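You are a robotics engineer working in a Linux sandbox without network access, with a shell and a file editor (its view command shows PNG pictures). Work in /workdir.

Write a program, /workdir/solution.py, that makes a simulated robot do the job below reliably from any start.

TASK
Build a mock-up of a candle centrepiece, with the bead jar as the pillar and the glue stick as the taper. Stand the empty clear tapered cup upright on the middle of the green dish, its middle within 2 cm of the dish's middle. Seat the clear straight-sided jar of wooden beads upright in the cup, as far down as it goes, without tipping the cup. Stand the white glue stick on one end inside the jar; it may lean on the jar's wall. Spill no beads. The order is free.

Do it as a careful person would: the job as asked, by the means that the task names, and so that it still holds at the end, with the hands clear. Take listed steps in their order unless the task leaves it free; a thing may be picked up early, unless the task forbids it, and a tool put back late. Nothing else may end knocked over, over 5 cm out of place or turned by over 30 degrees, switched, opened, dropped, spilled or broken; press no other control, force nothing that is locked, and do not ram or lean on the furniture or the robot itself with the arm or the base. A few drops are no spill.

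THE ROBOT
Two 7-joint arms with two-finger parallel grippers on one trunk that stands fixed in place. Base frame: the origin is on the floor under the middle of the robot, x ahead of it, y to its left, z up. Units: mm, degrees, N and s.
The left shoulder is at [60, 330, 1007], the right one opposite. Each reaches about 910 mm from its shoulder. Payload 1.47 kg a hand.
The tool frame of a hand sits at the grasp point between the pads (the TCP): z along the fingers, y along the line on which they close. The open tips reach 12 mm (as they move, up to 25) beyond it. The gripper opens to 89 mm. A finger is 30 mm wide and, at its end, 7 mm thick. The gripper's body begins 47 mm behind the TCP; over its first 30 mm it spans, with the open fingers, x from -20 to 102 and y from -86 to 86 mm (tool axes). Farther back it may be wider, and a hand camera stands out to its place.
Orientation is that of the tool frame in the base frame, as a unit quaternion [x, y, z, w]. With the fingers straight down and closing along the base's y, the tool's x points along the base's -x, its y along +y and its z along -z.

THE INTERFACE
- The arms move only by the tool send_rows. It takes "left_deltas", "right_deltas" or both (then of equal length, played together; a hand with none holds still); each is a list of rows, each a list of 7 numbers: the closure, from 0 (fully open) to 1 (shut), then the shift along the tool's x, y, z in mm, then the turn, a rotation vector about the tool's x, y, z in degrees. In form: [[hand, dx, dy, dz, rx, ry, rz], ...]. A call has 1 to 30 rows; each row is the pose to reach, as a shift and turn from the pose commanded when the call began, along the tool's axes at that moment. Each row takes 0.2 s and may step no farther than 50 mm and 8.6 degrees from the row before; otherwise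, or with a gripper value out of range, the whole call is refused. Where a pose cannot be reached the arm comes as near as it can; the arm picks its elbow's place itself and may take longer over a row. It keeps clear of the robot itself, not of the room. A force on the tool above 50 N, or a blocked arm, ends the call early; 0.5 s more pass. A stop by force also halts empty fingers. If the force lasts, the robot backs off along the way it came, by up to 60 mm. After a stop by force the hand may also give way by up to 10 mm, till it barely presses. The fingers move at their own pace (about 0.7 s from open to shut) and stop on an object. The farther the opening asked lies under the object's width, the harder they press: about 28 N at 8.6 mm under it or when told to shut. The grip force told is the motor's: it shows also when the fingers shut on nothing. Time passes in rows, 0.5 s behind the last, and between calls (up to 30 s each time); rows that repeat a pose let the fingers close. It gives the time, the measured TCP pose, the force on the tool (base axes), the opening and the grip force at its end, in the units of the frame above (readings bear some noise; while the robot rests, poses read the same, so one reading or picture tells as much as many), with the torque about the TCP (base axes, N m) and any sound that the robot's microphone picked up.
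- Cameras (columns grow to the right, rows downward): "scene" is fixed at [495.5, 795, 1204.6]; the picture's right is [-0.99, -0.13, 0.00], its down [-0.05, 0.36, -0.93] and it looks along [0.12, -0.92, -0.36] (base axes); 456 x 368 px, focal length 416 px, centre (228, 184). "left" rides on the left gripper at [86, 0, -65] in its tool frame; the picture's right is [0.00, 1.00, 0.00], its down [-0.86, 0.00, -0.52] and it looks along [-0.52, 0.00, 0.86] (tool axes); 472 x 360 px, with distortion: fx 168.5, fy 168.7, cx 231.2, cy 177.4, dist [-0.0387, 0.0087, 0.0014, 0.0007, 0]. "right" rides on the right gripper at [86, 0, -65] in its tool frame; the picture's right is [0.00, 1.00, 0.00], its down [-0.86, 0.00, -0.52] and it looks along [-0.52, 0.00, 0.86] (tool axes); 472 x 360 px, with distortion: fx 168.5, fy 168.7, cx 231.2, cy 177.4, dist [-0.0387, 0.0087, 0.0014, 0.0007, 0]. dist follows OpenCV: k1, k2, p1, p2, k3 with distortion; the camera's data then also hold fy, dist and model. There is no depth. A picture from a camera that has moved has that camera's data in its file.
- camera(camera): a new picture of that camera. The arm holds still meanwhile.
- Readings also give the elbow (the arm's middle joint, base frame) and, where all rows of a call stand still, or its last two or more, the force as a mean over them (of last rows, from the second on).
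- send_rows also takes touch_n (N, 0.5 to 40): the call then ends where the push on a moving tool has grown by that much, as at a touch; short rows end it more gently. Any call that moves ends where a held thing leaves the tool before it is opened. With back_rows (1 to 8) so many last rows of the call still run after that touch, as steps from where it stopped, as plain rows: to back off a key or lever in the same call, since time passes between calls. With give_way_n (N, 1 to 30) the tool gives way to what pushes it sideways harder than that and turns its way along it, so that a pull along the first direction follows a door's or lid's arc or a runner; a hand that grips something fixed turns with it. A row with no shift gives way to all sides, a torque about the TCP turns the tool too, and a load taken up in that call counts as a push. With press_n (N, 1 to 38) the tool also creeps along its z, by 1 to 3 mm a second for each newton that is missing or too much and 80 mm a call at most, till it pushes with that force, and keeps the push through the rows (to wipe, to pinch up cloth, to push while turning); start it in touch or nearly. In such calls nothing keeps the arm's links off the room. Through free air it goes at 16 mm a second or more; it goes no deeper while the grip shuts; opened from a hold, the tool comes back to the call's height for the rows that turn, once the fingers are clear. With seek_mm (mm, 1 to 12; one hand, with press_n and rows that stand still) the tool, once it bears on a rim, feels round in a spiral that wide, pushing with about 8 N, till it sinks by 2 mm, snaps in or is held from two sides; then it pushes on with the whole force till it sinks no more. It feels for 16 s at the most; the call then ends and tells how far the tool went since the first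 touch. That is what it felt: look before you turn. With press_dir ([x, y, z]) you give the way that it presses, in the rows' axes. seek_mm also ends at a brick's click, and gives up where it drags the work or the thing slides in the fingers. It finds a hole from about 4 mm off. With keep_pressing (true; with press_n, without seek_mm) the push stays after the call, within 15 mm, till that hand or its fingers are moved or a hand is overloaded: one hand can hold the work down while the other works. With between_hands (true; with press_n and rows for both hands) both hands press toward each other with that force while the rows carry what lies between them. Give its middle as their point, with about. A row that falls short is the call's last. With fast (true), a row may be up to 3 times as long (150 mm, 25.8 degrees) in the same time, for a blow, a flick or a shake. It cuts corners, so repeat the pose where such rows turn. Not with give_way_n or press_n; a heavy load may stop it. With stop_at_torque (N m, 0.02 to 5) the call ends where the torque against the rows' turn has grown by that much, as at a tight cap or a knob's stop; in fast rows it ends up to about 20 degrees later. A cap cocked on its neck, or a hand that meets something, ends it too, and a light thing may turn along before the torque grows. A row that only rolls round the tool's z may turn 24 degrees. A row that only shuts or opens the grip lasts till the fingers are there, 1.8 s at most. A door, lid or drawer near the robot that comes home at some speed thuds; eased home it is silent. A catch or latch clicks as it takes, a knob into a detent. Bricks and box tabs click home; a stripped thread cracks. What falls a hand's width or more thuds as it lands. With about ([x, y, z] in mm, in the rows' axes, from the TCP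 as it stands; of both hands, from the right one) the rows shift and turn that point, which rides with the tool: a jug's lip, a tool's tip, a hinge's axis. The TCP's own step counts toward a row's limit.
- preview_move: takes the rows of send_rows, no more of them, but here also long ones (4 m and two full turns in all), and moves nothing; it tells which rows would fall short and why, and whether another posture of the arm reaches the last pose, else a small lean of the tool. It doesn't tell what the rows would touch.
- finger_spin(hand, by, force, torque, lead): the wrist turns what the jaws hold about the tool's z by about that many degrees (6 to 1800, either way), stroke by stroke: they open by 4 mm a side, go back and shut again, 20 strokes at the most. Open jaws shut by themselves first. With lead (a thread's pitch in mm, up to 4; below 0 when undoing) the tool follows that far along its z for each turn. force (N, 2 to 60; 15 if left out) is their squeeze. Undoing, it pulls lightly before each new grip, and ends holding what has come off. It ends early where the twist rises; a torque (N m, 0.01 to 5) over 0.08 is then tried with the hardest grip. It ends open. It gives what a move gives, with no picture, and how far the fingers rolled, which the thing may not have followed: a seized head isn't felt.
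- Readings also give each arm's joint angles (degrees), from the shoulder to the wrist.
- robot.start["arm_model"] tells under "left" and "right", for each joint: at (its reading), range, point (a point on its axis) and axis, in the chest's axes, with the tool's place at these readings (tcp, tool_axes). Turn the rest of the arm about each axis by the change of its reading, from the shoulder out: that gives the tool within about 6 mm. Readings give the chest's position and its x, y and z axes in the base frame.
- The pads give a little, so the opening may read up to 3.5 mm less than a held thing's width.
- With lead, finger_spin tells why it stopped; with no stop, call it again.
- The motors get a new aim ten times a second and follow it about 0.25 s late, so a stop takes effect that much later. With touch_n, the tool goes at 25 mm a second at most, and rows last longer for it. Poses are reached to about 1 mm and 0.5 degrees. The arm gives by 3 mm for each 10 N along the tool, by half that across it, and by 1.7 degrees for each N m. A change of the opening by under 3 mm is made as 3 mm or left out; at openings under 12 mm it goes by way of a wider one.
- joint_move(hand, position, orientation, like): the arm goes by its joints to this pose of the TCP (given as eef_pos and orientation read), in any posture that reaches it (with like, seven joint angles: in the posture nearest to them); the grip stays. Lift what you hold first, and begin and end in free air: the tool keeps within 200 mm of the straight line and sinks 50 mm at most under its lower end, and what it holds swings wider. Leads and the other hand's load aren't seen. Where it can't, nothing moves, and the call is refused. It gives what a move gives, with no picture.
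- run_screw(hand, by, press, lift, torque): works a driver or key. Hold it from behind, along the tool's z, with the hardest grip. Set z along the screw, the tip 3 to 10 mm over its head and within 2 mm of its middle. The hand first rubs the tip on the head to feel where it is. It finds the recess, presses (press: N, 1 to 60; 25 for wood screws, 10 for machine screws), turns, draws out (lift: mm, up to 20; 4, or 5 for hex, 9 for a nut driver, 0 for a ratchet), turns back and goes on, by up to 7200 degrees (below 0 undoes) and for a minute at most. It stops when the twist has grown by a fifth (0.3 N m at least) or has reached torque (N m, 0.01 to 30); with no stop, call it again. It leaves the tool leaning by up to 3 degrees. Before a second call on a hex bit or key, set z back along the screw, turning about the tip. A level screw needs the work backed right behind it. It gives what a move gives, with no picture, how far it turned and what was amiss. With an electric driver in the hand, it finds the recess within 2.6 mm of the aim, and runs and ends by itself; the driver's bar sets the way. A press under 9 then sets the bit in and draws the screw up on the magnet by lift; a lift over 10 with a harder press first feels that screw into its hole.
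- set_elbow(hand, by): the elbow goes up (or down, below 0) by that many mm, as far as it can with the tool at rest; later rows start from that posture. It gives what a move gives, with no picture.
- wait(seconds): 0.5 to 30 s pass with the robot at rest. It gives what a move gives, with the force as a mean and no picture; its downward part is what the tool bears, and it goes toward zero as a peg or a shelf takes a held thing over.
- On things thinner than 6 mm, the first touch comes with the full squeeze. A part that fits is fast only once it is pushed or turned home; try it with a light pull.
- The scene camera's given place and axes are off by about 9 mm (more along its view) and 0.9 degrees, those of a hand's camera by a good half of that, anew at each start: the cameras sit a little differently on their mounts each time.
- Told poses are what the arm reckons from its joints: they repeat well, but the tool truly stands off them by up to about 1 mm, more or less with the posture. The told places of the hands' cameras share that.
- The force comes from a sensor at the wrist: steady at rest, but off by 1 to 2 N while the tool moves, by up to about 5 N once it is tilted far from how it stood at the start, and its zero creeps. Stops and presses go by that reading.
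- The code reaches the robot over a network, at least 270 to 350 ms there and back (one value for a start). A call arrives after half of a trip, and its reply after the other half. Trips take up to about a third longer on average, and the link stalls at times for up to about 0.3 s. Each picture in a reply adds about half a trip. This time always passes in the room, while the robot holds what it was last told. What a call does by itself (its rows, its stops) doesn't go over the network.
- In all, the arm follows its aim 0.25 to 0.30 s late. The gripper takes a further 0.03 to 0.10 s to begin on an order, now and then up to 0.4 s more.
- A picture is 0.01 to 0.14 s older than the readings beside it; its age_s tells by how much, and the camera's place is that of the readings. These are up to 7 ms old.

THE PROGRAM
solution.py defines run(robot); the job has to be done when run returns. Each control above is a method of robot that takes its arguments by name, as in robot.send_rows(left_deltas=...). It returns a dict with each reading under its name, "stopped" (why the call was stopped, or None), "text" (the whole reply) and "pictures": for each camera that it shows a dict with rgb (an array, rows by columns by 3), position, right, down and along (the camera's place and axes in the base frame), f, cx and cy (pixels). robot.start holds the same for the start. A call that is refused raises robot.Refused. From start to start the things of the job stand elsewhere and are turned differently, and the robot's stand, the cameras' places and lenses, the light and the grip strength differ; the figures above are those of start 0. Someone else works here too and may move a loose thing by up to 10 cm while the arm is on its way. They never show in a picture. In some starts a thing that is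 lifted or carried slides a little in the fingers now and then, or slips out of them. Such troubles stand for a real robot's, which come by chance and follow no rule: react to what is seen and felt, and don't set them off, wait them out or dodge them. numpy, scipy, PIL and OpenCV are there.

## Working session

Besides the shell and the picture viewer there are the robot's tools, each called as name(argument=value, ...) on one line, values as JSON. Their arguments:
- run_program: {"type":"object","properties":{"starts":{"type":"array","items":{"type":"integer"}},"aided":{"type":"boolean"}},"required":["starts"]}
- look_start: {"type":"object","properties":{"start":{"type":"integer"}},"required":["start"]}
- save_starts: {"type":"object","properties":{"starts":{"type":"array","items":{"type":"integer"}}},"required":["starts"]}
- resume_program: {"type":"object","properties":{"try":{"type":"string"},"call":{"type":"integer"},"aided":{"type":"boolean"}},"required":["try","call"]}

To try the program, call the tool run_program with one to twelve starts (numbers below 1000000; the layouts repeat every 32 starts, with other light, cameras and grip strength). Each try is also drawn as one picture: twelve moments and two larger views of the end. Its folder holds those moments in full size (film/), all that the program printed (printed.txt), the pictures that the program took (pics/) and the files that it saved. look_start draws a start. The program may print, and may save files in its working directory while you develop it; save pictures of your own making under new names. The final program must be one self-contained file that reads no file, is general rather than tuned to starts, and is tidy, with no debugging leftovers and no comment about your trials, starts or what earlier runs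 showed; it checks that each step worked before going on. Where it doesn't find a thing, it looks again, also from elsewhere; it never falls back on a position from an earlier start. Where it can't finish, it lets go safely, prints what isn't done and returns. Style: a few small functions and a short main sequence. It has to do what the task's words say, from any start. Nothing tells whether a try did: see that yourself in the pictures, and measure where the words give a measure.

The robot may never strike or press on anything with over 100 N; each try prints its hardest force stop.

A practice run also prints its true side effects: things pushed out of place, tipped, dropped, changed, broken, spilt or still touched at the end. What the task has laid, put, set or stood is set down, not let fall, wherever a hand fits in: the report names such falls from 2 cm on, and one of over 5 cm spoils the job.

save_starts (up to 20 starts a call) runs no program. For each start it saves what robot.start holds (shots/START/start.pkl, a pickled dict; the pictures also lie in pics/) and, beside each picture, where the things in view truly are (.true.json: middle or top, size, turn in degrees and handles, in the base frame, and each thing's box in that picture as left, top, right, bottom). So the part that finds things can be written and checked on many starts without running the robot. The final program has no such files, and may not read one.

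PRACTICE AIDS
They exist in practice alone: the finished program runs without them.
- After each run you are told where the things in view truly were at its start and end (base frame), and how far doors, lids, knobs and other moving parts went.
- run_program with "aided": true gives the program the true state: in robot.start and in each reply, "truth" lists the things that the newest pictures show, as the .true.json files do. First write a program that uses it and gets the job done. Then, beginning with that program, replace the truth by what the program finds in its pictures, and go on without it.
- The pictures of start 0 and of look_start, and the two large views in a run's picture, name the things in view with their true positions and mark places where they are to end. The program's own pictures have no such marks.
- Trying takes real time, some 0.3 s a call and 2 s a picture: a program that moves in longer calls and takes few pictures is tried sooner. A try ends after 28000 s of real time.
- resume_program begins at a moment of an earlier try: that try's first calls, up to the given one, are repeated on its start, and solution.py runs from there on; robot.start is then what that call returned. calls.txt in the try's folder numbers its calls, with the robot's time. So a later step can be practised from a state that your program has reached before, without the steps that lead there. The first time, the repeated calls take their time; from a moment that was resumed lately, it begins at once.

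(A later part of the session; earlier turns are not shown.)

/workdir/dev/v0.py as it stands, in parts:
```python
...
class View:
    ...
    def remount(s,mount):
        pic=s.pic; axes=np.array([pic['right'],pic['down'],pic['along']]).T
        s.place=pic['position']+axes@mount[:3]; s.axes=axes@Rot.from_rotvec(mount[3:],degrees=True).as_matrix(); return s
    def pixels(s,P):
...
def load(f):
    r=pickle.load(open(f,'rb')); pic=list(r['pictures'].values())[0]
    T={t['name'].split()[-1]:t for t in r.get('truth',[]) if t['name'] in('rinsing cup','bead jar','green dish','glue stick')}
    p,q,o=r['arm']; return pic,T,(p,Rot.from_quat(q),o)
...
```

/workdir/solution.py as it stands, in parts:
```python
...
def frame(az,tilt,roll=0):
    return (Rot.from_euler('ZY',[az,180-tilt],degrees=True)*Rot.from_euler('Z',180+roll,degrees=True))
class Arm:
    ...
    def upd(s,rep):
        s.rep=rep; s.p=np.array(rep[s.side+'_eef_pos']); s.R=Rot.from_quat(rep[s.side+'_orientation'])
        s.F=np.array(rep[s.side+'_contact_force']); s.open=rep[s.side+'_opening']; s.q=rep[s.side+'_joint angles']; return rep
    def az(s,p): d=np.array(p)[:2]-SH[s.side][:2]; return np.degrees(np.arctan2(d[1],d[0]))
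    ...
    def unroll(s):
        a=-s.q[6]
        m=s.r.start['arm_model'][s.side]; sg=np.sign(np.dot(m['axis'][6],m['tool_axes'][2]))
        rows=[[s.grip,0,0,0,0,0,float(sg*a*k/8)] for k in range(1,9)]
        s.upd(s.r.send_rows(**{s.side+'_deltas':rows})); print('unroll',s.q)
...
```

View /workdir/dev/m.png

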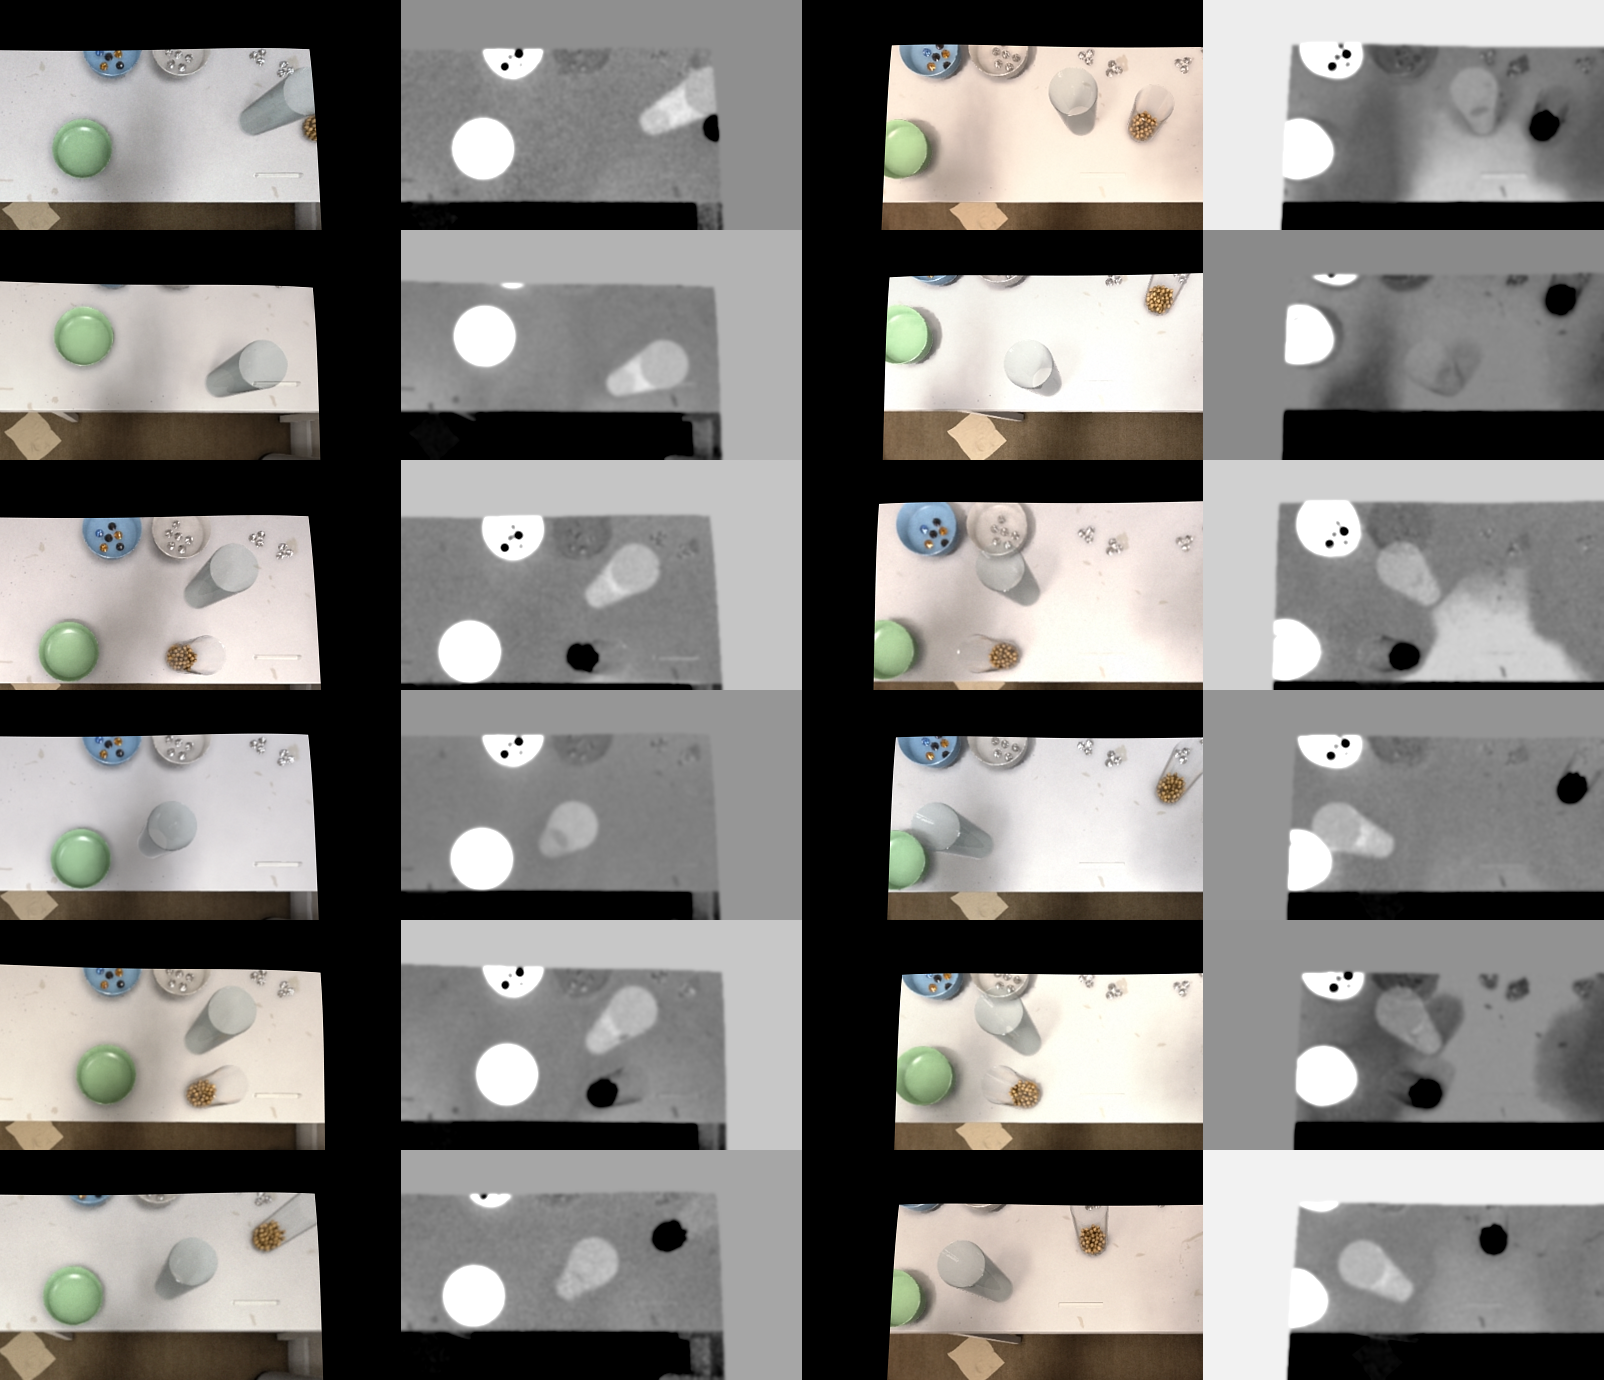

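```bash
cd /workdir
cat > dev/main.py <<'E'
"""Candle centrepiece: the cup on the green dish, the bead jar in the cup, the glue stick in the jar.

Things are found in top views made from the hand cameras' pictures. The program
looks at the dish, does the next missing step and looks again. What no hand can
take all the way is passed on by way of a free spot on the table.
Units: mm, degrees, N; base frame.
"""
from collections import namedtuple

import cv2
import numpy as np
from scipy.ndimage import map_coordinates
from scipy.optimize import least_squares
from scipy.spatial.transform import Rotation

UP = np.array([0.0, 0.0, 1.0])
TABLE = 760.0
SHOULDER = {"left": np.array([60.0, 330.0]), "right": np.array([60.0, -330.0])}
OPEN = 88.8
SLANT = 45                  # lean of the hand from straight down, for looking and for round things
REACH, REACH_DOWN = 850, 705    # from the shoulder, with the hand slanted and straight down
CLEAR = TABLE + 200         # the empty hand passes over everything at this height

Round = namedtuple("Round", "radius height grasp_height width")
ROUND = {"dish": Round(63.6, 25, None, None), "cup": Round(42.0, 90, 75, 82.5), "jar": Round(34.1, 85, 85, 67.0)}
IN_DISH, IN_CUP = TABLE + 4, TABLE + 39     # heights of the feet of the cup and the jar when in place
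STICK_LENGTH, STICK_WIDTH = 100, 11
STICK_HELD = 18             # length of the stick between the pads
STICK_AHEAD = 21            # its axis lies this far beyond the TCP
FINGER_HALF = 15


class Setback(Exception):
    """A step went wrong and can be tried again."""


class Stuck(Exception):
    """The job cannot be finished."""


def apart(a, b):
    return float(np.hypot(a[0] - b[0], a[1] - b[1]))


def heading(degrees):
    return np.array([np.cos(np.radians(degrees)), np.sin(np.radians(degrees))])


def wrap(degrees):
    return (degrees + 180) % 360 - 180


def at(xy, z):
    return np.array([xy[0], xy[1], z], float)


# ---------------------------------------------------------------- seeing

class View:
    """A hand camera's picture; mount is the camera's shift and turn from its told place."""

    def __init__(self, picture, mount):
        self.picture = picture
        self.rgb = picture["rgb"].astype(np.float32)
        self.remount(mount)

    def remount(self, mount):
        told = np.array([self.picture[k] for k in ("right", "down", "along")]).T
        self.place = self.picture["position"] + told @ mount[:3]
        self.axes = told @ Rotation.from_rotvec(mount[3:], degrees=True).as_matrix()
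        return self

    def pixels(self, points):
        lens = self.picture
        q = (points - self.place) @ self.axes
        x, y = (np.clip(q[..., i] / np.maximum(q[..., 2], 1), -2, 2) for i in (0, 1))
        k1, k2, p1, p2 = lens["dist"][:4]
        r = x * x + y * y
        gain = 1 + k1 * r + k2 * r * r
        u = lens["f"] * (x * gain + 2 * p1 * x * y + p2 * (r + 2 * x * x)) + lens["cx"]
        v = lens["fy"] * (y * gain + 2 * p2 * x * y + p1 * (r + 2 * y * y)) + lens["cy"]
        return np.stack([u, v], -1)

    def colours(self, points):
        """Log colours seen at a 2-D array of points; black outside the picture."""
        uv = self.pixels(points).astype(np.float32)
        return np.log(np.maximum(cv2.remap(self.rgb, uv, None, cv2.INTER_CUBIC), 0) + 10)

    def top(self, grid, z):
        """The picture as seen from straight above, for what lies at height z."""
        return self.colours(np.dstack([grid, np.full(grid.shape[:2], z)]))

    def table_colour(self):
        colours = np.log(cv2.blur(self.rgb[:240], (5, 5)).reshape(-1, 3) + 10)
        usable = colours[colours.max(1) < np.log(255)]
        light = usable.mean(1)
        return np.median(usable[light >= np.median(light)], axis=0)


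def square(centre, half, step, yaw=0):
    """A grid of places round a centre; its first axis runs along yaw."""
    line = np.arange(-int(half / step), int(half / step) + 1) * step
    return centre + line[:, None, None] * heading(yaw) + line[None, :, None] * heading(yaw + 90)


def blur(image, sigma):
    return cv2.GaussianBlur(image, (0, 0), sigma)


def ring_mean(image, inner, outer):
    """At each pixel, the mean of the image between two radii."""
    r = np.hypot(*np.mgrid[-int(outer):int(outer) + 1, -int(outer):int(outer) + 1])
    kernel = ((r >= inner) & (r <= outer)).astype(np.float32)
    return cv2.filter2D(image.astype(np.float32), -1, kernel / kernel.sum())


def rim_score(shade, radius, step, enough, weight=1.0):
    """At each pixel, the share of a circle along which the shade rises outward."""
    dx, dy = np.gradient(blur(shade, 1.0), step)
    gain = weight / np.maximum(np.hypot(dx, dy), enough)
    n = int(radius / step) + 3
    x, y = np.mgrid[-n:n + 1, -n:n + 1]
    r = np.hypot(x, y) + 1e-6
    band = np.exp(-(r - radius / step) ** 2)
    band /= band.sum() * r
    return cv2.filter2D(dx * gain, -1, band * x) + cv2.filter2D(dy * gain, -1, band * y)


def dish_score(view, grid, step, foot):
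    top = view.top(grid, foot + ROUND["dish"].height) - view.table_colour()
    green = top[..., 1] - np.maximum(top[..., 0], top[..., 2])
    rim = rim_score(-green, ROUND["dish"].radius, step, 0.015)
    return rim * np.minimum(ring_mean(green > 0.07, 0, 60 / step) / 0.3, 1)


def cup_score(view, grid, step, foot):
    """The cup is a faint blue-grey disc; edges with a strong change of colour are not its rim."""
    top = view.top(grid, foot + ROUND["cup"].height) - view.table_colour()
    tint = blur(top[..., 1] - top[..., 0], 1.5)
    colourless = np.exp(-(np.hypot(*np.gradient(tint, step)) / 0.025) ** 2)
    rim = rim_score(top[..., :2].mean(2), ROUND["cup"].radius, step, 0.012, colourless)
    tinted = ring_mean(np.clip(tint / 0.03, -1, 1), 0, 38 / step)
    return rim * (0.7 + 0.3 * tinted)


def bead_score(view, grid, step, foot):
    """The beads are a brown, speckled disc with little brown round it."""
    top = view.top(grid, foot + 15) - view.table_colour()
    brown = np.clip((top[..., 0] - top[..., 2] - 0.15) / 0.15, 0, 1)
    grey = top.mean(2)
    speckle = np.abs(blur(grey, 1 / step) - blur(grey, 4 / step))
    speckled = np.minimum(ring_mean(speckle, 0, 20 / step) / 0.04, 1)
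    return ring_mean(brown, 0, 27 / step) * speckled - ring_mean(brown, 55 / step, 65 / step) / 2


def jar_score(view, grid, step, foot):
    top = view.top(grid, foot + ROUND["jar"].height)
    rim = rim_score(top.mean(2), ROUND["jar"].radius, step, 0.012)
    return 0.7 * bead_score(view, grid, step, foot) + 0.3 * rim


SCORE = {"dish": (dish_score, 0.5), "cup": (cup_score, 0.5), "jar": (jar_score, 0.6)}
Sighting = namedtuple("Sighting", "place yaw score")


def find_round(view, name, near, within, foot=TABLE):
    """The best match for a round thing within a distance of a place, or None."""
    step = 1.0 if within <= 150 else 2.0
    grid = square(near, within + 70, step)
    rate, least = SCORE[name]
    score = rate(view, grid, step, foot)
    allowed = np.linalg.norm(grid - near, axis=2) <= within
    i, j = np.unravel_index(np.where(allowed, score, -1).argmax(), score.shape)
    if score[i, j] < least:
        return None
    around = score[i - 1:i + 2, j - 1:j + 2]
    weight = np.maximum(around - around.mean(), 1e-9)[..., None]
    return Sighting((grid[i - 1:i + 2, j - 1:j + 2] * weight).sum((0, 1)) / weight.sum(), 0, score[i, j])


def bare_table(top, step):
    """Where a top view, taken against the table's colour, shows nothing but the white table."""
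    top = blur(top, 2 / step)
    return (top.mean(2) > -0.6) & (np.ptp(top, axis=2) < 0.13)


def match_stick(view, near, within, yaw, step):
    """The stick is a light strip between two faint shadows, lying on bare table."""
    grid = square(near, within + 75, step, yaw)
    top = view.top(grid, TABLE + STICK_WIDTH / 2) - view.table_colour()
    grey = cv2.blur(blur(top.mean(2), 1 / step), (1, int(6 / step)))
    core = cv2.blur(grey, (int(3 / step) * 2 + 1, 1))
    shadow = cv2.erode(grey, np.ones((1, 3)))
    side = int(round(7 / step))
    strip = sum(np.clip((core - np.roll(shadow, s, 1)) / 0.03, -1, 1) for s in (side, -side)) / 2
    size = np.ones((int(24 / step),) * 2, np.uint8)
    calm = cv2.morphologyEx(grey, cv2.MORPH_GRADIENT, size) < 0.45
    strip *= calm & cv2.erode(bare_table(top, step).astype(np.uint8), size).astype(bool)
    along = np.abs(np.arange(-int(70 / step), int(70 / step) + 1) * step)
    kernel = np.where(along <= STICK_LENGTH / 2, 1.0, -1.0)[:, None] * step / STICK_LENGTH
    score = blur(cv2.filter2D(strip, -1, kernel), 1.0)
    score[np.linalg.norm(grid - near, axis=2) > within] = -1
    best = np.unravel_index(score.argmax(), score.shape)
    return Sighting(grid[best], yaw, score[best])


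def find_stick(view, near, within):
    best = max((match_stick(view, near, within, yaw, 2.0) for yaw in range(0, 180, 5)), key=lambda s: s.score)
    best = max((match_stick(view, best.place, 12, best.yaw + d, 1.0) for d in range(-4, 5)), key=lambda s: s.score)
    return best if best.score > 0.5 else None


def find(view, name, near, within, foot=TABLE):
    return find_stick(view, near, within) if name == "stick" else find_round(view, name, near, within, foot)


def finger_edges(hand):
    """Points on the outlines of the open fingers, and beside each a point within the finger."""
    outline = [((16.1, 2.9, 9.3), (16.1, 6.7, 9.3), 5), ((11.7, 0.4, 10.2), (-12.2, 0.4, 10.2), 10),
               ((-14.2, 0.4, 8.2), (-14.4, 0.4, -16), 10), ((16.1, 7.2, 8.3), (16.3, 7.2, -0.7), 8)]
    for side in (1, -1):
        for first, last, count in outline:
            points = np.vstack([np.linspace(first, last, count), (5, 2, 0)])
            yield hand.place + hand.attitude.apply((points + (0, OPEN / 2, 0)) * (1, side, 1))


def fit_mount(view, hand):
    """How the camera truly sits on the hand, from where it sees the open fingers."""
    points, outward = [], []
    for edge in finger_edges(hand):
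        uv = view.pixels(edge)
        normal = (uv[-2] - uv[0])[::-1] * (1, -1)
        normal *= np.sign(normal @ (uv[0] - uv[-1])) / np.linalg.norm(normal)
        points += list(edge[:-1])
        outward += [normal] * (len(edge) - 1)
    points, outward = np.array(points), np.array(outward)

    def rise(image, uv, across):
        outside, inside = (map_coordinates(image, (uv + s * across * outward).T[::-1], order=1).T for s in (1, -1))
        return outside - inside

    grey = view.rgb.mean(2)
    shifts = np.mgrid[-16:17, -16:17, -26:27:2].reshape(3, -1).T
    uv = view.pixels(points - (shifts @ view.axes.T)[:, None])
    match = np.minimum(rise(blur(np.log(grey + 10), 1), uv, 1.5), 0.6).mean(1)
    if match.max() < 0.4:
        return None
    mount = np.r_[shifts[match.argmax()], 0.0, 0.0, 0.0]
    offsets = np.arange(-2.5, 2.6, 0.1)
    for _ in range(3):
        uv = view.remount(mount).pixels(points)
        steep = rise(grey, uv + offsets[:, None, None] * outward, 0.7)
        weight = np.maximum(steep - 0.7 * steep.max(0), 1e-9)
        seen = uv + (offsets @ weight / weight.sum(0))[:, None] * outward
        mount = least_squares(
            lambda m: np.r_[((view.remount(m).pixels(points) - seen) * outward).sum(1), 1.5 * m[3:]],
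            mount, loss="soft_l1", f_scale=0.5).x
    return mount


# ---------------------------------------------------------------- moving

class Hand:
    """One arm. The tool leans outward by tilt in the upright plane through the shoulder,
    and is rolled about its own axis; at roll 0 the camera is on top."""

    def __init__(self, robot, side):
        self.robot, self.side = robot, side
        self.sign = 1 if side == "left" else -1
        self.mount = np.zeros(6)
        self.asked, self.holding = OPEN, None
        self.read(robot.start)
        self.place, self.attitude = self.measured
        model = robot.start["arm_model"][side]
        wrist = model["at"][6] * np.sign(np.dot(model["axis"][6], model["tool_axes"][2]))
        self.tilt, self.roll = 0.0, wrist
        self.take_measured()

    def read(self, reply):
        self.opening = reply[self.side + "_opening"]
        self.measured = np.array(reply[self.side + "_eef_pos"]), Rotation.from_quat(reply[self.side + "_orientation"])

    def take_measured(self):
        self.place, self.attitude = self.measured
        self.tilt = np.degrees(np.arccos(np.clip(-self.attitude.apply(UP)[2], -1, 1)))
        off = self.aimed(self.place, self.tilt, self.roll).inv() * self.attitude
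        self.roll += off.as_rotvec(degrees=True)[2]

    def bearing(self, xy):
        offset = xy[:2] - SHOULDER[self.side]
        return np.degrees(np.arctan2(offset[1], offset[0]))

    def outward(self, xy):
        return heading(self.bearing(xy))

    def stretch(self, *places):
        return max(apart(place, SHOULDER[self.side]) for place in places)

    def aimed(self, place, tilt, roll):
        return Rotation.from_euler("ZYZ", [self.bearing(place), 180 - tilt, 180 + roll], degrees=True)

    def send(self, rows, **options):
        closure = 1 - self.asked / OPEN
        reply = self.robot.send_rows(**{self.side + "_deltas": [[closure, *map(float, row)] for row in rows]}, **options)
        self.read(reply)
        if self.holding and ("left the tool" in (reply["stopped"] or "") or self.opening < self.asked + 2.5):
            lost, self.holding = self.holding, None
            self.take_measured()
            raise Setback(f"the {lost} slipped out of the fingers")
        return reply["stopped"]

    def move(self, place, tilt=None, roll=None, touch=None):
        """Go there in a straight line. With touch, stop at that force and tell whether it was felt."""
        begin = np.r_[self.place, self.tilt, self.roll]
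        end = np.r_[place, self.tilt if tilt is None else tilt, self.roll if roll is None else roll]
        length = np.linalg.norm(end[:3] - begin[:3])
        turn = np.abs(end[3:] - begin[3:]).sum() + abs(self.bearing(end) - self.bearing(begin))
        count = int(max(length / (18 if self.holding else 28), turn / 4.5)) + 1
        eased = (1 - np.cos(np.linspace(0, np.pi, count + 1)[1:])) / 2
        path = begin + eased[:, None] * (end - begin)
        for part in np.array_split(path, (count + 29) // 30):
            poses = [(p[:3], self.aimed(p[:3], *p[3:])) for p in part]
            back = self.attitude.inv()
            rows = [np.r_[back.apply(p - self.place), (back * a).as_rotvec(degrees=True)] for p, a in poses]
            stopped = self.send(rows, **({"touch_n": touch} if touch else {}))
            (self.place, self.attitude), (self.tilt, self.roll) = poses[-1], part[-1, 3:]
            missed = self.measured[0] - self.place
            twist = self.measured[1] * self.attitude.inv()
            if stopped or np.linalg.norm(missed) > 6 or np.degrees(twist.magnitude()) > 3:
                self.take_measured()
                if touch and stopped:
                    return True
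                raise Setback(f"the {self.side} arm did not get there ({stopped or 'out of reach'})")
            self.place = self.place + missed / 4
            self.attitude = Rotation.from_rotvec(twist.as_rotvec() / 4) * self.attitude
        return False

    def lift_to(self, z):
        if self.place[2] < z - 3:
            self.move(at(self.place, z))

    def jaws(self, opening):
        self.asked, self.holding = opening, None
        self.send([np.zeros(6)])

    def grip(self, name, width):
        self.jaws(width - 9)
        if abs(self.opening - width) > 3:
            raise Setback(f"the fingers did not shut on the {name}")
        self.holding = name

    def park(self):
        """Wait high at the side, with the elbow straight above the arm."""
        place = at(SHOULDER[self.side] + 420 * heading(12 * self.sign), TABLE + 300)
        self.lift_to(CLEAR)
        self.move(place, 25, 0)
        try:
            self.read(self.robot.joint_move(
                hand=self.side, position=place.tolist(), orientation=self.aimed(place, 25, 0).as_quat().tolist(),
                like=[-12, -30, 0, 135, 0, 50, 0]))
            self.take_measured()
        except self.robot.Refused:
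            pass

    def look(self):
        return View(self.robot.camera(camera=self.side)["pictures"][self.side], self.mount)


# ---------------------------------------------------------------- the job

class Bench:
    """The two hands, and where the things were last seen."""

    def __init__(self, robot):
        self.hands = [Hand(robot, side) for side in SHOULDER]
        self.active = None
        self.seen = {}
        self.grid = square(np.array([700.0, 0.0]), 500, 5.0)
        self.bare = np.zeros(self.grid.shape[:2], bool)

    def use(self, hand):
        if self.active not in (None, hand):
            self.active.park()
        self.active = hand
        return hand

    def hand_for(self, *places):
        """The hand at work if it reaches these places, else the nearer one."""
        if self.active and self.active.stretch(*places) < REACH - 40:
            return self.active
        return min(self.hands, key=lambda hand: hand.stretch(*places))

    def place(self, name):
        return self.seen[name].place


def get_ready(bench):
    """Fit each camera's mount, then note the bare table and where the things stand."""
    for hand in bench.hands:
        hand.park()
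    for hand in bench.hands[::-1]:
        bench.use(hand)
        for y in (200, 100, 300):
            hand.move(at((720, y * hand.sign), CLEAR + 30), SLANT, 0)
            hand.read(hand.robot.wait(seconds=0.5))
            hand.take_measured()
            mount = fit_mount(hand.look(), hand)
            if mount is not None:
                hand.mount = mount
                break
        else:
            raise Stuck(f"the {hand.side} camera does not show its fingers")
        for y in (250, 50):
            survey(bench, hand, (580, y * hand.sign), ("dish", "cup", "jar", "stick"))


def survey(bench, hand, xy, names):
    """Look over the table from high up and keep the best sighting of each thing."""
    bench.use(hand).lift_to(CLEAR)
    hand.move(at(xy, CLEAR + 30), SLANT, 0)
    view = hand.look()
    in_front = view.pixels(np.dstack([bench.grid, np.full(bench.bare.shape, TABLE)]))[..., 1] < 270
    bench.bare |= in_front & bare_table(view.top(bench.grid, TABLE) - view.table_colour(), 5.0)
    for name in names:
        sighting = find(view, name, view.place[:2] + 90 * hand.outward(view.place), 300)
        if sighting and (name not in bench.seen or sighting.score > bench.seen[name].score):
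            bench.seen[name] = sighting


def look_over(hand, xy, z=CLEAR):
    """A picture from nearly straight above a place."""
    if apart(hand.place, xy) > 70:
        hand.lift_to(CLEAR)
    hand.move(at(xy - 45 * hand.outward(xy), z), SLANT, 0)
    return hand.look()


def locate(bench, name, hand=None):
    """See a thing from above. If it is not where it was, search the table for it."""
    lookouts = [(x, y) for x in (600, 720) for y in (-150, 150, -380, 380)]
    while True:
        for _ in range(3):
            if name not in bench.seen:
                break
            last = bench.place(name)
            viewer = bench.use(hand or bench.hand_for(last))
            if viewer.stretch(last) > REACH + 30:
                viewer = bench.use(bench.hand_for(last))
            sighting = find(look_over(viewer, last), name, last, 130)
            if not sighting:
                del bench.seen[name]
                break
            bench.seen[name] = sighting
            if apart(sighting.place, last) < 30:
                return sighting.place
        if not lookouts:
            raise Stuck(f"the {name} was not found")
        xy = lookouts.pop(0)
        survey(bench, min(bench.hands, key=lambda h: h.stretch(xy)), xy, [name])


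def free_spot(bench, name, reach):
    """Bare table that both hands reach, as far as may be from the other things."""
    room = cv2.distanceTransform(bench.bare.astype(np.uint8), cv2.DIST_L2, 3) * 5.0
    stretch = np.max([np.linalg.norm(bench.grid - shoulder, axis=2) for shoulder in SHOULDER.values()], axis=0)
    others = np.min([np.linalg.norm(bench.grid - s.place, axis=2) for n, s in bench.seen.items() if n != name], axis=0)
    worth = np.minimum(others, 220) + np.minimum(room, 100) - 0.1 * stretch
    worth[(stretch > reach) | (room < 45) | (others < 125)] = -np.inf
    if not np.isfinite(worth.max()):
        raise Stuck(f"there is no free spot to pass the {name} on")
    return bench.grid[np.unravel_index(worth.argmax(), worth.shape)]


def foot_height(bench, name):
    on_dish = name == "cup" and apart(bench.place("cup"), bench.place("dish")) < 30
    return IN_DISH if on_dish else TABLE


def pick_round(bench, hand, name):
    """Take the cup or the jar by its top, after a last look from close by."""
    shape, foot = ROUND[name], foot_height(bench, name)
    for _ in range(4):
        last = bench.place(name)
        view = look_over(hand, last, foot + shape.grasp_height + 45)
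        sighting = find(view, name, last, 110, foot)
        if not sighting:
            raise Setback(f"the {name} is no longer there")
        bench.seen[name] = sighting
        if hand.stretch(sighting.place) > REACH + 15:
            raise Setback(f"the {name} has moved out of reach")
        if apart(sighting.place, last) < 3:
            break
    else:
        raise Setback(f"the {name} keeps moving")
    if hand.move(at(sighting.place, foot + shape.grasp_height), touch=4):
        raise Setback(f"the fingers met something on the way to the {name}")
    hand.grip(name, shape.width)


def carry(bench, hand, xy):
    """Carry low over the table, and higher only where the other tall thing is in the way."""
    name = hand.holding
    other = bench.seen.get("jar" if name == "cup" else "cup")
    way = np.linspace(hand.place[:2], xy, 50)
    blocked = other is not None and np.linalg.norm(way - other.place, axis=1).min() < 110
    z = TABLE + (115 if blocked else 45) + ROUND[name].grasp_height
    hand.lift_to(z)
    hand.move(at(xy, hand.place[2]))


def let_go(hand):
    """Open the fingers and draw them back along their length."""
    hand.jaws(OPEN)
    hand.move(hand.place - 60 * hand.attitude.apply(UP))


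def set_down(bench, hand, foot):
    """Lower the held round thing till it bears, and let go only if that is at the right height."""
    name = hand.holding
    level = foot + ROUND[name].grasp_height
    if not hand.move(at(hand.place, level - 12), touch=4) or hand.place[2] > level + 12:
        raise Setback(f"the {name} did not come to rest at the right height")
    bench.seen[name] = Sighting(hand.place[:2], 0, 1.0)
    let_go(hand)


def side_look(hand, goal):
    """A place beside the goal, on the way there, from which the fingers do not hide it."""
    across = heading(hand.bearing(goal) + 90)
    return goal + 160 * across * (1 if (hand.place[:2] - goal) @ across > 0 else -1)


def cup_onto_dish(bench, hand):
    dish = bench.place("dish")
    for _ in range(3):
        carry(bench, hand, dish)
        sighting = find(hand.look(), "dish", dish, 120)
        if not sighting or hand.stretch(sighting.place) > REACH + 15:
            break
        bench.seen["dish"] = sighting
        if apart(sighting.place, dish) < 4:
            return set_down(bench, hand, IN_DISH)
        dish = sighting.place
    raise Setback("the dish has moved")


def jar_into_cup(bench, hand):
    cup = bench.place("cup")
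    hand.look()
    carry(bench, hand, side_look(hand, cup))
    hand.lift_to(IN_DISH + ROUND["cup"].height + 22 + ROUND["jar"].grasp_height)
    sighting = find(hand.look(), "cup", cup, 25, IN_DISH)
    if not sighting or apart(sighting.place, cup) > 6:
        raise Setback("the cup has moved")
    hand.move(at(cup, hand.place[2]))
    hand.look()
    set_down(bench, hand, IN_CUP)


def bring_round(bench, name, goal, finish):
    """Take the cup or the jar to its goal, or to where the other hand can go on with it."""
    hand = bench.hand_for(bench.place(name), bench.place(goal))
    direct = hand.stretch(bench.place(name), bench.place(goal)) <= REACH
    if not direct:
        hand = bench.hand_for(bench.place(name))
    elif hand is not bench.active:
        inspect(bench, hand)
    locate(bench, name, hand)
    if bench.active is not hand:
        return
    pick_round(bench, hand, name)
    if direct:
        finish(bench, hand)
    else:
        carry(bench, hand, free_spot(bench, name, REACH - 60))
        set_down(bench, hand, TABLE)


def stick_grasp(bench, hand):
    """The place and the roll for taking the better end of the stick from straight above."""
    stick, choices = bench.seen["stick"], []
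    for yaw in (stick.yaw, stick.yaw + 180):
        xy = stick.place + heading(yaw) * (STICK_LENGTH / 2 - STICK_HELD + FINGER_HALF)
        roll = wrap(hand.bearing(xy) - yaw)
        crowded = max(0, 150 - apart(xy + 70 * heading(yaw), bench.place("cup")))
        cost = max(hand.stretch(xy), REACH_DOWN - 40) + 0.1 * abs(roll) + crowded
        choices.append((cost, xy, np.clip(roll, -170, 170)))
    return min(choices, key=lambda choice: choice[0])[1:]


def pick_stick(bench, hand):
    """Pinch one end of the lying stick, so that it hangs down once the hand is level."""
    for _ in range(4):
        last = bench.place("stick")
        xy, roll = stick_grasp(bench, hand)
        if hand.stretch(xy) > REACH_DOWN:
            raise Setback("the stick has moved out of reach")
        hand.move(at(xy, max(hand.place[2], TABLE + 130)), 0, roll)
        hand.move(at(xy, TABLE + 70))
        sighting = find(hand.look(), "stick", last, 110)
        if not sighting:
            raise Setback("the stick is no longer there")
        bench.seen["stick"] = sighting
        if apart(sighting.place, last) < 15:
            break
    else:
        raise Setback("the stick keeps moving")
    xy, roll = stick_grasp(bench, hand)
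    hand.jaws(28)
    hand.move(at(xy, TABLE + 45), 0, roll)
    if not hand.move(at(xy, TABLE + 16), touch=3) or hand.place[2] > TABLE + 29:
        raise Setback("the fingers did not come down on the table")
    hand.move(hand.place + 1.5 * UP)
    hand.grip("stick", STICK_WIDTH)
    hand.lift_to(TABLE + 60)


def lay_stick(bench, hand, spot):
    """Lay the stick down across the two arms' middle line, with the held end on this hand's side."""
    yaw = 90 * hand.sign
    xy = spot + heading(yaw) * (STICK_LENGTH / 2 - STICK_HELD + FINGER_HALF)
    hand.move(at(xy, hand.place[2]), 0, wrap(hand.bearing(xy) - yaw))
    hand.move(at(xy, TABLE + 45))
    hand.move(at(xy, TABLE + 16), touch=3)
    hand.move(hand.place + 1.5 * UP)
    bench.seen["stick"] = Sighting(spot, 90, 1.0)
    hand.jaws(28)
    hand.lift_to(TABLE + 70)
    hand.jaws(OPEN)


def stand_stick(bench, hand):
    """Turn the stick upright, lower it into the middle of the jar and push it down among the beads."""
    jar = bench.place("jar")
    rim = IN_CUP + ROUND["jar"].height
    over = rim + STICK_LENGTH + 22
    hand.lift_to(TABLE + 100)
    hand.move(at(side_look(hand, jar), CLEAR), SLANT, 0)
    sighting = find(hand.look(), "dish", bench.place("dish"), 25)
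    if not sighting or apart(sighting.place, bench.place("dish")) > 10:
        raise Setback("the dish has moved")
    hand.move(at(hand.place, over), 90)
    hand.move(at(jar - 70 * hand.outward(jar), over))
    hand.look()
    xy = jar - STICK_AHEAD * hand.outward(jar)
    hand.move(at(xy, over))
    hand.move(at(xy, rim + FINGER_HALF + 5), touch=4)
    if hand.place[2] > rim + FINGER_HALF + 30:
        raise Setback("the stick met something above the beads")
    hand.look()
    hand.jaws(45)
    hand.lift_to(over)
    hand.jaws(OPEN)
    bench.stood = True


def bring_stick(bench):
    stick = locate(bench, "stick")
    able = [hand for hand in bench.hands if hand.stretch(stick_grasp(bench, hand)[0]) <= REACH_DOWN]
    if not able:
        raise Stuck("the stick lies out of reach")
    hand = min(able, key=lambda hand: hand.stretch(bench.place("jar")))
    if hand is not bench.active:
        locate(bench, "stick", hand)
    pick_stick(bench, hand)
    if hand.stretch(bench.place("jar")) <= REACH + 10:
        stand_stick(bench, hand)
    else:
        lay_stick(bench, hand, free_spot(bench, "stick", REACH_DOWN))


def inspect(bench, hand=None):
    """Look at the dish from above and return the name of the first thing that it still lacks."""
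    dish = locate(bench, "dish", hand)
    view = bench.active.look()
    jar = find(view, "jar", dish, 25, IN_CUP)
    if jar:
        bench.seen["jar"] = bench.seen["cup"] = jar
        return None if getattr(bench, "stood", False) else "stick"
    cup = find(view, "cup", dish, 25, IN_DISH)
    if cup:
        bench.seen["cup"] = cup
    return "jar" if cup and apart(cup.place, dish) < 12 else "cup"


def put_back(bench):
    """After a setback: set a held thing down where it was taken, and get the hand clear."""
    hand = bench.active
    if hand.holding == "stick":
        hand.lift_to(CLEAR + 50)
        lay_stick(bench, hand, bench.place("stick"))
    elif hand.holding:
        name = hand.holding
        hand.lift_to(min(hand.place[2] + 70, CLEAR + 10))
        carry(bench, hand, bench.place(name))
        set_down(bench, hand, foot_height(bench, name))
    else:
        hand.jaws(OPEN)
    hand.lift_to(CLEAR)


def run(robot):
    bench = Bench(robot)
    get_ready(bench)
    for _ in range(16):
        try:
            missing = inspect(bench)
            if missing is None:
                break
            if missing not in bench.seen:
                locate(bench, missing)
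            if missing == "cup":
                bring_round(bench, "cup", "dish", cup_onto_dish)
            elif missing == "jar":
                bring_round(bench, "jar", "cup", jar_into_cup)
            else:
                bring_stick(bench)
        except Setback as setback:
            print("Trying again:", setback)
            put_back(bench)
    bench.active.park()
E
cat > dev/wrap.py <<'E'


# ======== development wrapper ========
import pickle as _pk, sys as _sys, traceback as _tb
_N = {'rinsing cup': 'cup', 'bead jar': 'jar', 'green dish': 'dish', 'glue stick': 'stick'}
_S = dict(T={}, n=0, t=0, rel=None, calls=0)
_log = None
def _L(*a):
    print('%6.1f' % _S['t'], *a, file=_log); _log.flush()
def _where():
    f = _sys._getframe(2); out = []
    while f:
        n = f.f_code.co_name
        if n not in ('run', '_run', 'call', '<genexpr>', 'send', 'look', '<module>') and f.f_code.co_filename == _where.__code__.co_filename: out.append(n)
        f = f.f_back
    return out
class _Proxy:
    def __init__(s, r): s.r = r; s.start = r.start; s.Refused = r.Refused; s.note(r.start, '')
    def note(s, rep, w):
        held = [h.holding for h in _S.get('hands', []) if h.holding]
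        _S['fresh'] = {_N[t['name']] for t in rep.get('truth') or [] if t['name'] in _N}
        for t in rep.get('truth') or []:
            k = _N.get(t['name'])
            if not k: continue
            o = _S['T'].get(k)
            if o and k not in held and np.linalg.norm(np.subtract(o['centre'], t['centre'])) > 3.5:
                _L('!!MOVED', k, o['centre'], '->', t['centre'], 'tilt', t['tilt'], 'yaw', o['yaw'], t['yaw'], w)
            _S['T'][k] = t
    def __getattr__(s, name):
        def call(**kw):
            w = _where(); _S['calls'] += 1
            try: rep = getattr(s.r, name)(**kw)
            except s.r.Refused as e: _L('!!REFUSED', name, e, w); raise
            _S['t'] = rep.get('t', _S['t']); s.note(rep, '/'.join(w[:3]))
            if name == 'camera':
                c = kw['camera']; h = [h for h in _S['hands'] if h.side == c][0]; _S['n'] += 1
                nm = '%02d_%s_%s' % (_S['n'], c[0], '.'.join(x for x in w[:3][::-1] if x != 'look_over'))
                _pk.dump(dict(pictures={c: dict(rep['pictures'][c])}, truth=rep.get('truth') or [], arm=(h.measured[0], h.measured[1].as_quat(), h.opening), cmd=(h.place, h.attitude.as_quat()), mount=h.mount, holding=h.holding), open(nm + '.pkl', 'wb'))
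                _L('#%d' % _S['calls'], 'pic', nm)
            else:
                c = kw.get('hand') or ('left' if 'left_deltas' in kw else 'right' if 'right_deltas' in kw else None)
                if c:
                    h = [h for h in _S['hands'] if h.side == c][0]; p = np.array(rep[c + '_eef_pos']); x = ''
                    if h.holding in _S['fresh']:
                        t = _S['T'][h.holding]; rel = Rotation.from_quat(rep[c + '_orientation']).inv().apply(t['centre'] - p)
                        x = 'rel %s tilt %s' % (rel.round(1), t['tilt'])
                        if _S['rel'] is not None and np.linalg.norm(rel - _S['rel']) > 2.5: x += ' !!SLID %s %s' % (h.holding, (rel - _S['rel']).round(1)); _S['rel'] = rel
                        if _S['rel'] is None: _S['rel'] = rel
                    elif not h.holding: _S['rel'] = None
                    _L('#%d' % _S['calls'], c[0], '/'.join(w[:3]), p, 'o', rep[c + '_opening'], 'F', rep[c + '_contact_force'], 'q', np.round(rep[c + '_joint angles']).astype(int), (rep['stopped'] or '')[:70], x)
            return rep
        return call
_find, _run, _Bench = find, run, Bench
def find(view, name, near, within, foot=TABLE):
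    s = _find(view, name, near, within, foot); t = _S['T'].get(name)
    msg = 'find %s w%d foot %d: %s' % (name, within, foot, s and (s.place.round(1).tolist(), s.yaw, round(float(s.score), 2)))
    if t:
        c = np.array(t['centre']); there = apart(c, near) <= within and name in _S['fresh'] and (name == 'stick' or abs(t['foot_top_z'][0] - foot) < 12)
        if s: msg += ' err %s' % (s.place - c[:2]).round(1) + (' !!WRONG' if apart(s.place, c) > (20 if within > 150 else 4) else '')
        elif there: msg += ' !!MISSED' if within <= 150 else ' missed'
        if USE_TRUTH:
            if not there: s = None
            elif not s or apart(s.place, c) > (20 if within > 150 else 3): s = Sighting(c[:2], s.yaw if s and apart(s.place, c) < 20 else 90 if name == 'stick' else 0, 1.0)
    _L('   ', msg); return s
class Bench(_Bench):
    def __init__(s, r): _Bench.__init__(s, r); _S['hands'] = s.hands
def run(robot):
    global _log, print
    _log = open('log.txt', 'w'); np.set_printoptions(suppress=True)
    import builtins
    def print(*a, **k):
        if 'file' not in k: _L('!!PRINT', *a); _S.setdefault('said', []).append(' '.join(map(str, a)))
        else: builtins.print(*a, **k)
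    try: _run(_Proxy(robot))
    except Exception: _L('!!CRASH', _tb.format_exc()); builtins.print('CRASH')
    _L('END', {k: (t['centre'], t['tilt'], t['foot_top_z']) for k, t in _S['T'].items()}, [h.mount.round(1).tolist() for h in _S['hands']])
    builtins.print('; '.join(_S.get('said', []))[-200:])
E
cat > dev/build.sh <<'E'
cd /workdir; cp dev/main.py solution.py
[ "$1" = final ] && exit
cat dev/wrap.py >> solution.py
[ "$1" = truth ] && echo "USE_TRUTH = True" >> solution.py || echo "USE_TRUTH = False" >> solution.py
python3 -c "import solution"
E
cat > dev/ev.sh <<'E'
for d in "$@"; do echo "== $d"; grep -e '!!' -e END $d/log.txt | sed -e 's/\.0\([],]\)/\1/g' -e 's/ o [0-9.]* F .* q \[[^]]*\]//' | cut -c1-${W:-200} | tail -${N:-14}; done
E
bash dev/build.sh truth; python3 - <<'E'
import sys,time; sys.path.insert(0,'dev')
import main as m, glob, numpy as np
from v0 import load
np.set_printoptions(precision=1,suppress=True)
class H: pass
for s in [0,3,8]:
    d=f'runs/006_start{s}'; M={}
    for c in 'lr':
        pic,T,arm=load(glob.glob(f'{d}/*_{c}_calib*')[0]); h=H(); h.place,h.attitude=arm[:2]; t=time.time()
        M[c]=m.fit_mount(m.View(pic,np.zeros(6)),h); print(M[c],round(time.time()-t,1))
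    for n,k,w,foot in [('r_survey','cup',300,760),('r_survey','jar',300,760),('l_survey','dish',300,760),('cup_near','cup',110,760),('cup_left2','cup',25,764),('jar_near','jar',110,760),('jar_left2','jar',25,799),('stick_far','stick',130,760),('stick_near','stick',110,760)]:
        f=sorted(glob.glob(f'{d}/*{n}*'))[0]; pic,T,arm=load(f); c=np.array(T[k]['centre'][:2]); t=time.time()
        r=m.find(m.View(pic,M[f.split('/')[-1][3]]),k,c,w,foot); print('  ',n,k,r and (r.place-c,r.yaw,round(float(r.score),2)),round(time.time()-t,1))
E
```

```text
[-3.4  0.4 -1.9 -0.2 -0.  -0.8] 0.6
[-0.2  1.2 -7.6 -0.2 -0.1  0.3] 0.4
   r_survey cup None 0.0
   r_survey jar (array([-0.2,  0.1]), 0, 0.79) 0.1
   l_survey dish (array([ 0.9, -0. ]), 0, 1.0) 0.0
   cup_near cup (array([1.3, 0.5]), 0, 0.86) 0.0
   cup_left2 cup (array([1.2, 1. ]), 0, 0.63) 0.0
   jar_near jar (array([-1.6,  0.5]), 0, 0.99) 0.1
   jar_left2 jar (array([ 1.4, -1.4]), 0, 0.87) 0.0
   stick_far stick (array([-2.,  1.]), 91, 0.93) 0.8
   stick_near stick (array([-113.6,   20.2]), 164, 0.53) 0.7
[-1.3  3.8  4.  -0.1  0.3 -0.3] 0.5
[ -6.8   3.8 -21.3  -0.   -0.   -0.7] 0.3
   r_survey cup None 0.0
   r_survey jar (array([ 3.3, -4.6]), 0, 0.73) 0.1
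   l_survey dish (array([2.1, 0. ]), 0, 1.0) 0.0
   cup_near cup (array([ 1., -0.]), 0, 0.68) 0.0
   cup_left2 cup (array([-9.9,  3. ]), 0, 0.69) 0.0
   jar_near jar (array([-0.5,  0.6]), 0, 0.95) 0.1
   jar_left2 jar (array([ 4.6, -5.3]), 0, 0.88) 0.0
   stick_far stick (array([0., 0.]), 89, 0.92) 0.8
   stick_near stick (array([-2., 10.]), 91, 0.96) 0.8
[ 0.8 -7.6  1.9  0.3  0.2 -0.1] 0.4
[ 2.8  1.2  0.9 -0.2 -0.   0.2] 0.3
   r_survey cup (array([-4.3, -7. ]), 0, 0.57) 0.0
   r_survey jar (array([-10.1,  -1.8]), 0, 0.7) 0.1
   l_survey dish (array([-1.1, -0.8]), 0, 0.99) 0.0
   cup_near cup (array([ 0.5, -1.6]), 0, 0.88) 0.0
   cup_left2 cup (array([-8.8,  0.4]), 0, 0.56) 0.0
   jar_near jar (array([-2.4, -1.3]), 0, 0.99) 0.1
   jar_left2 jar (array([-5.4, -3.5]), 0, 0.73) 0.0
   stick_far stick (array([-3.,  0.]), 90, 0.89) 0.8
   stick_near stick (array([-114.4,   39.7]), 159, 0.67) 0.7
```

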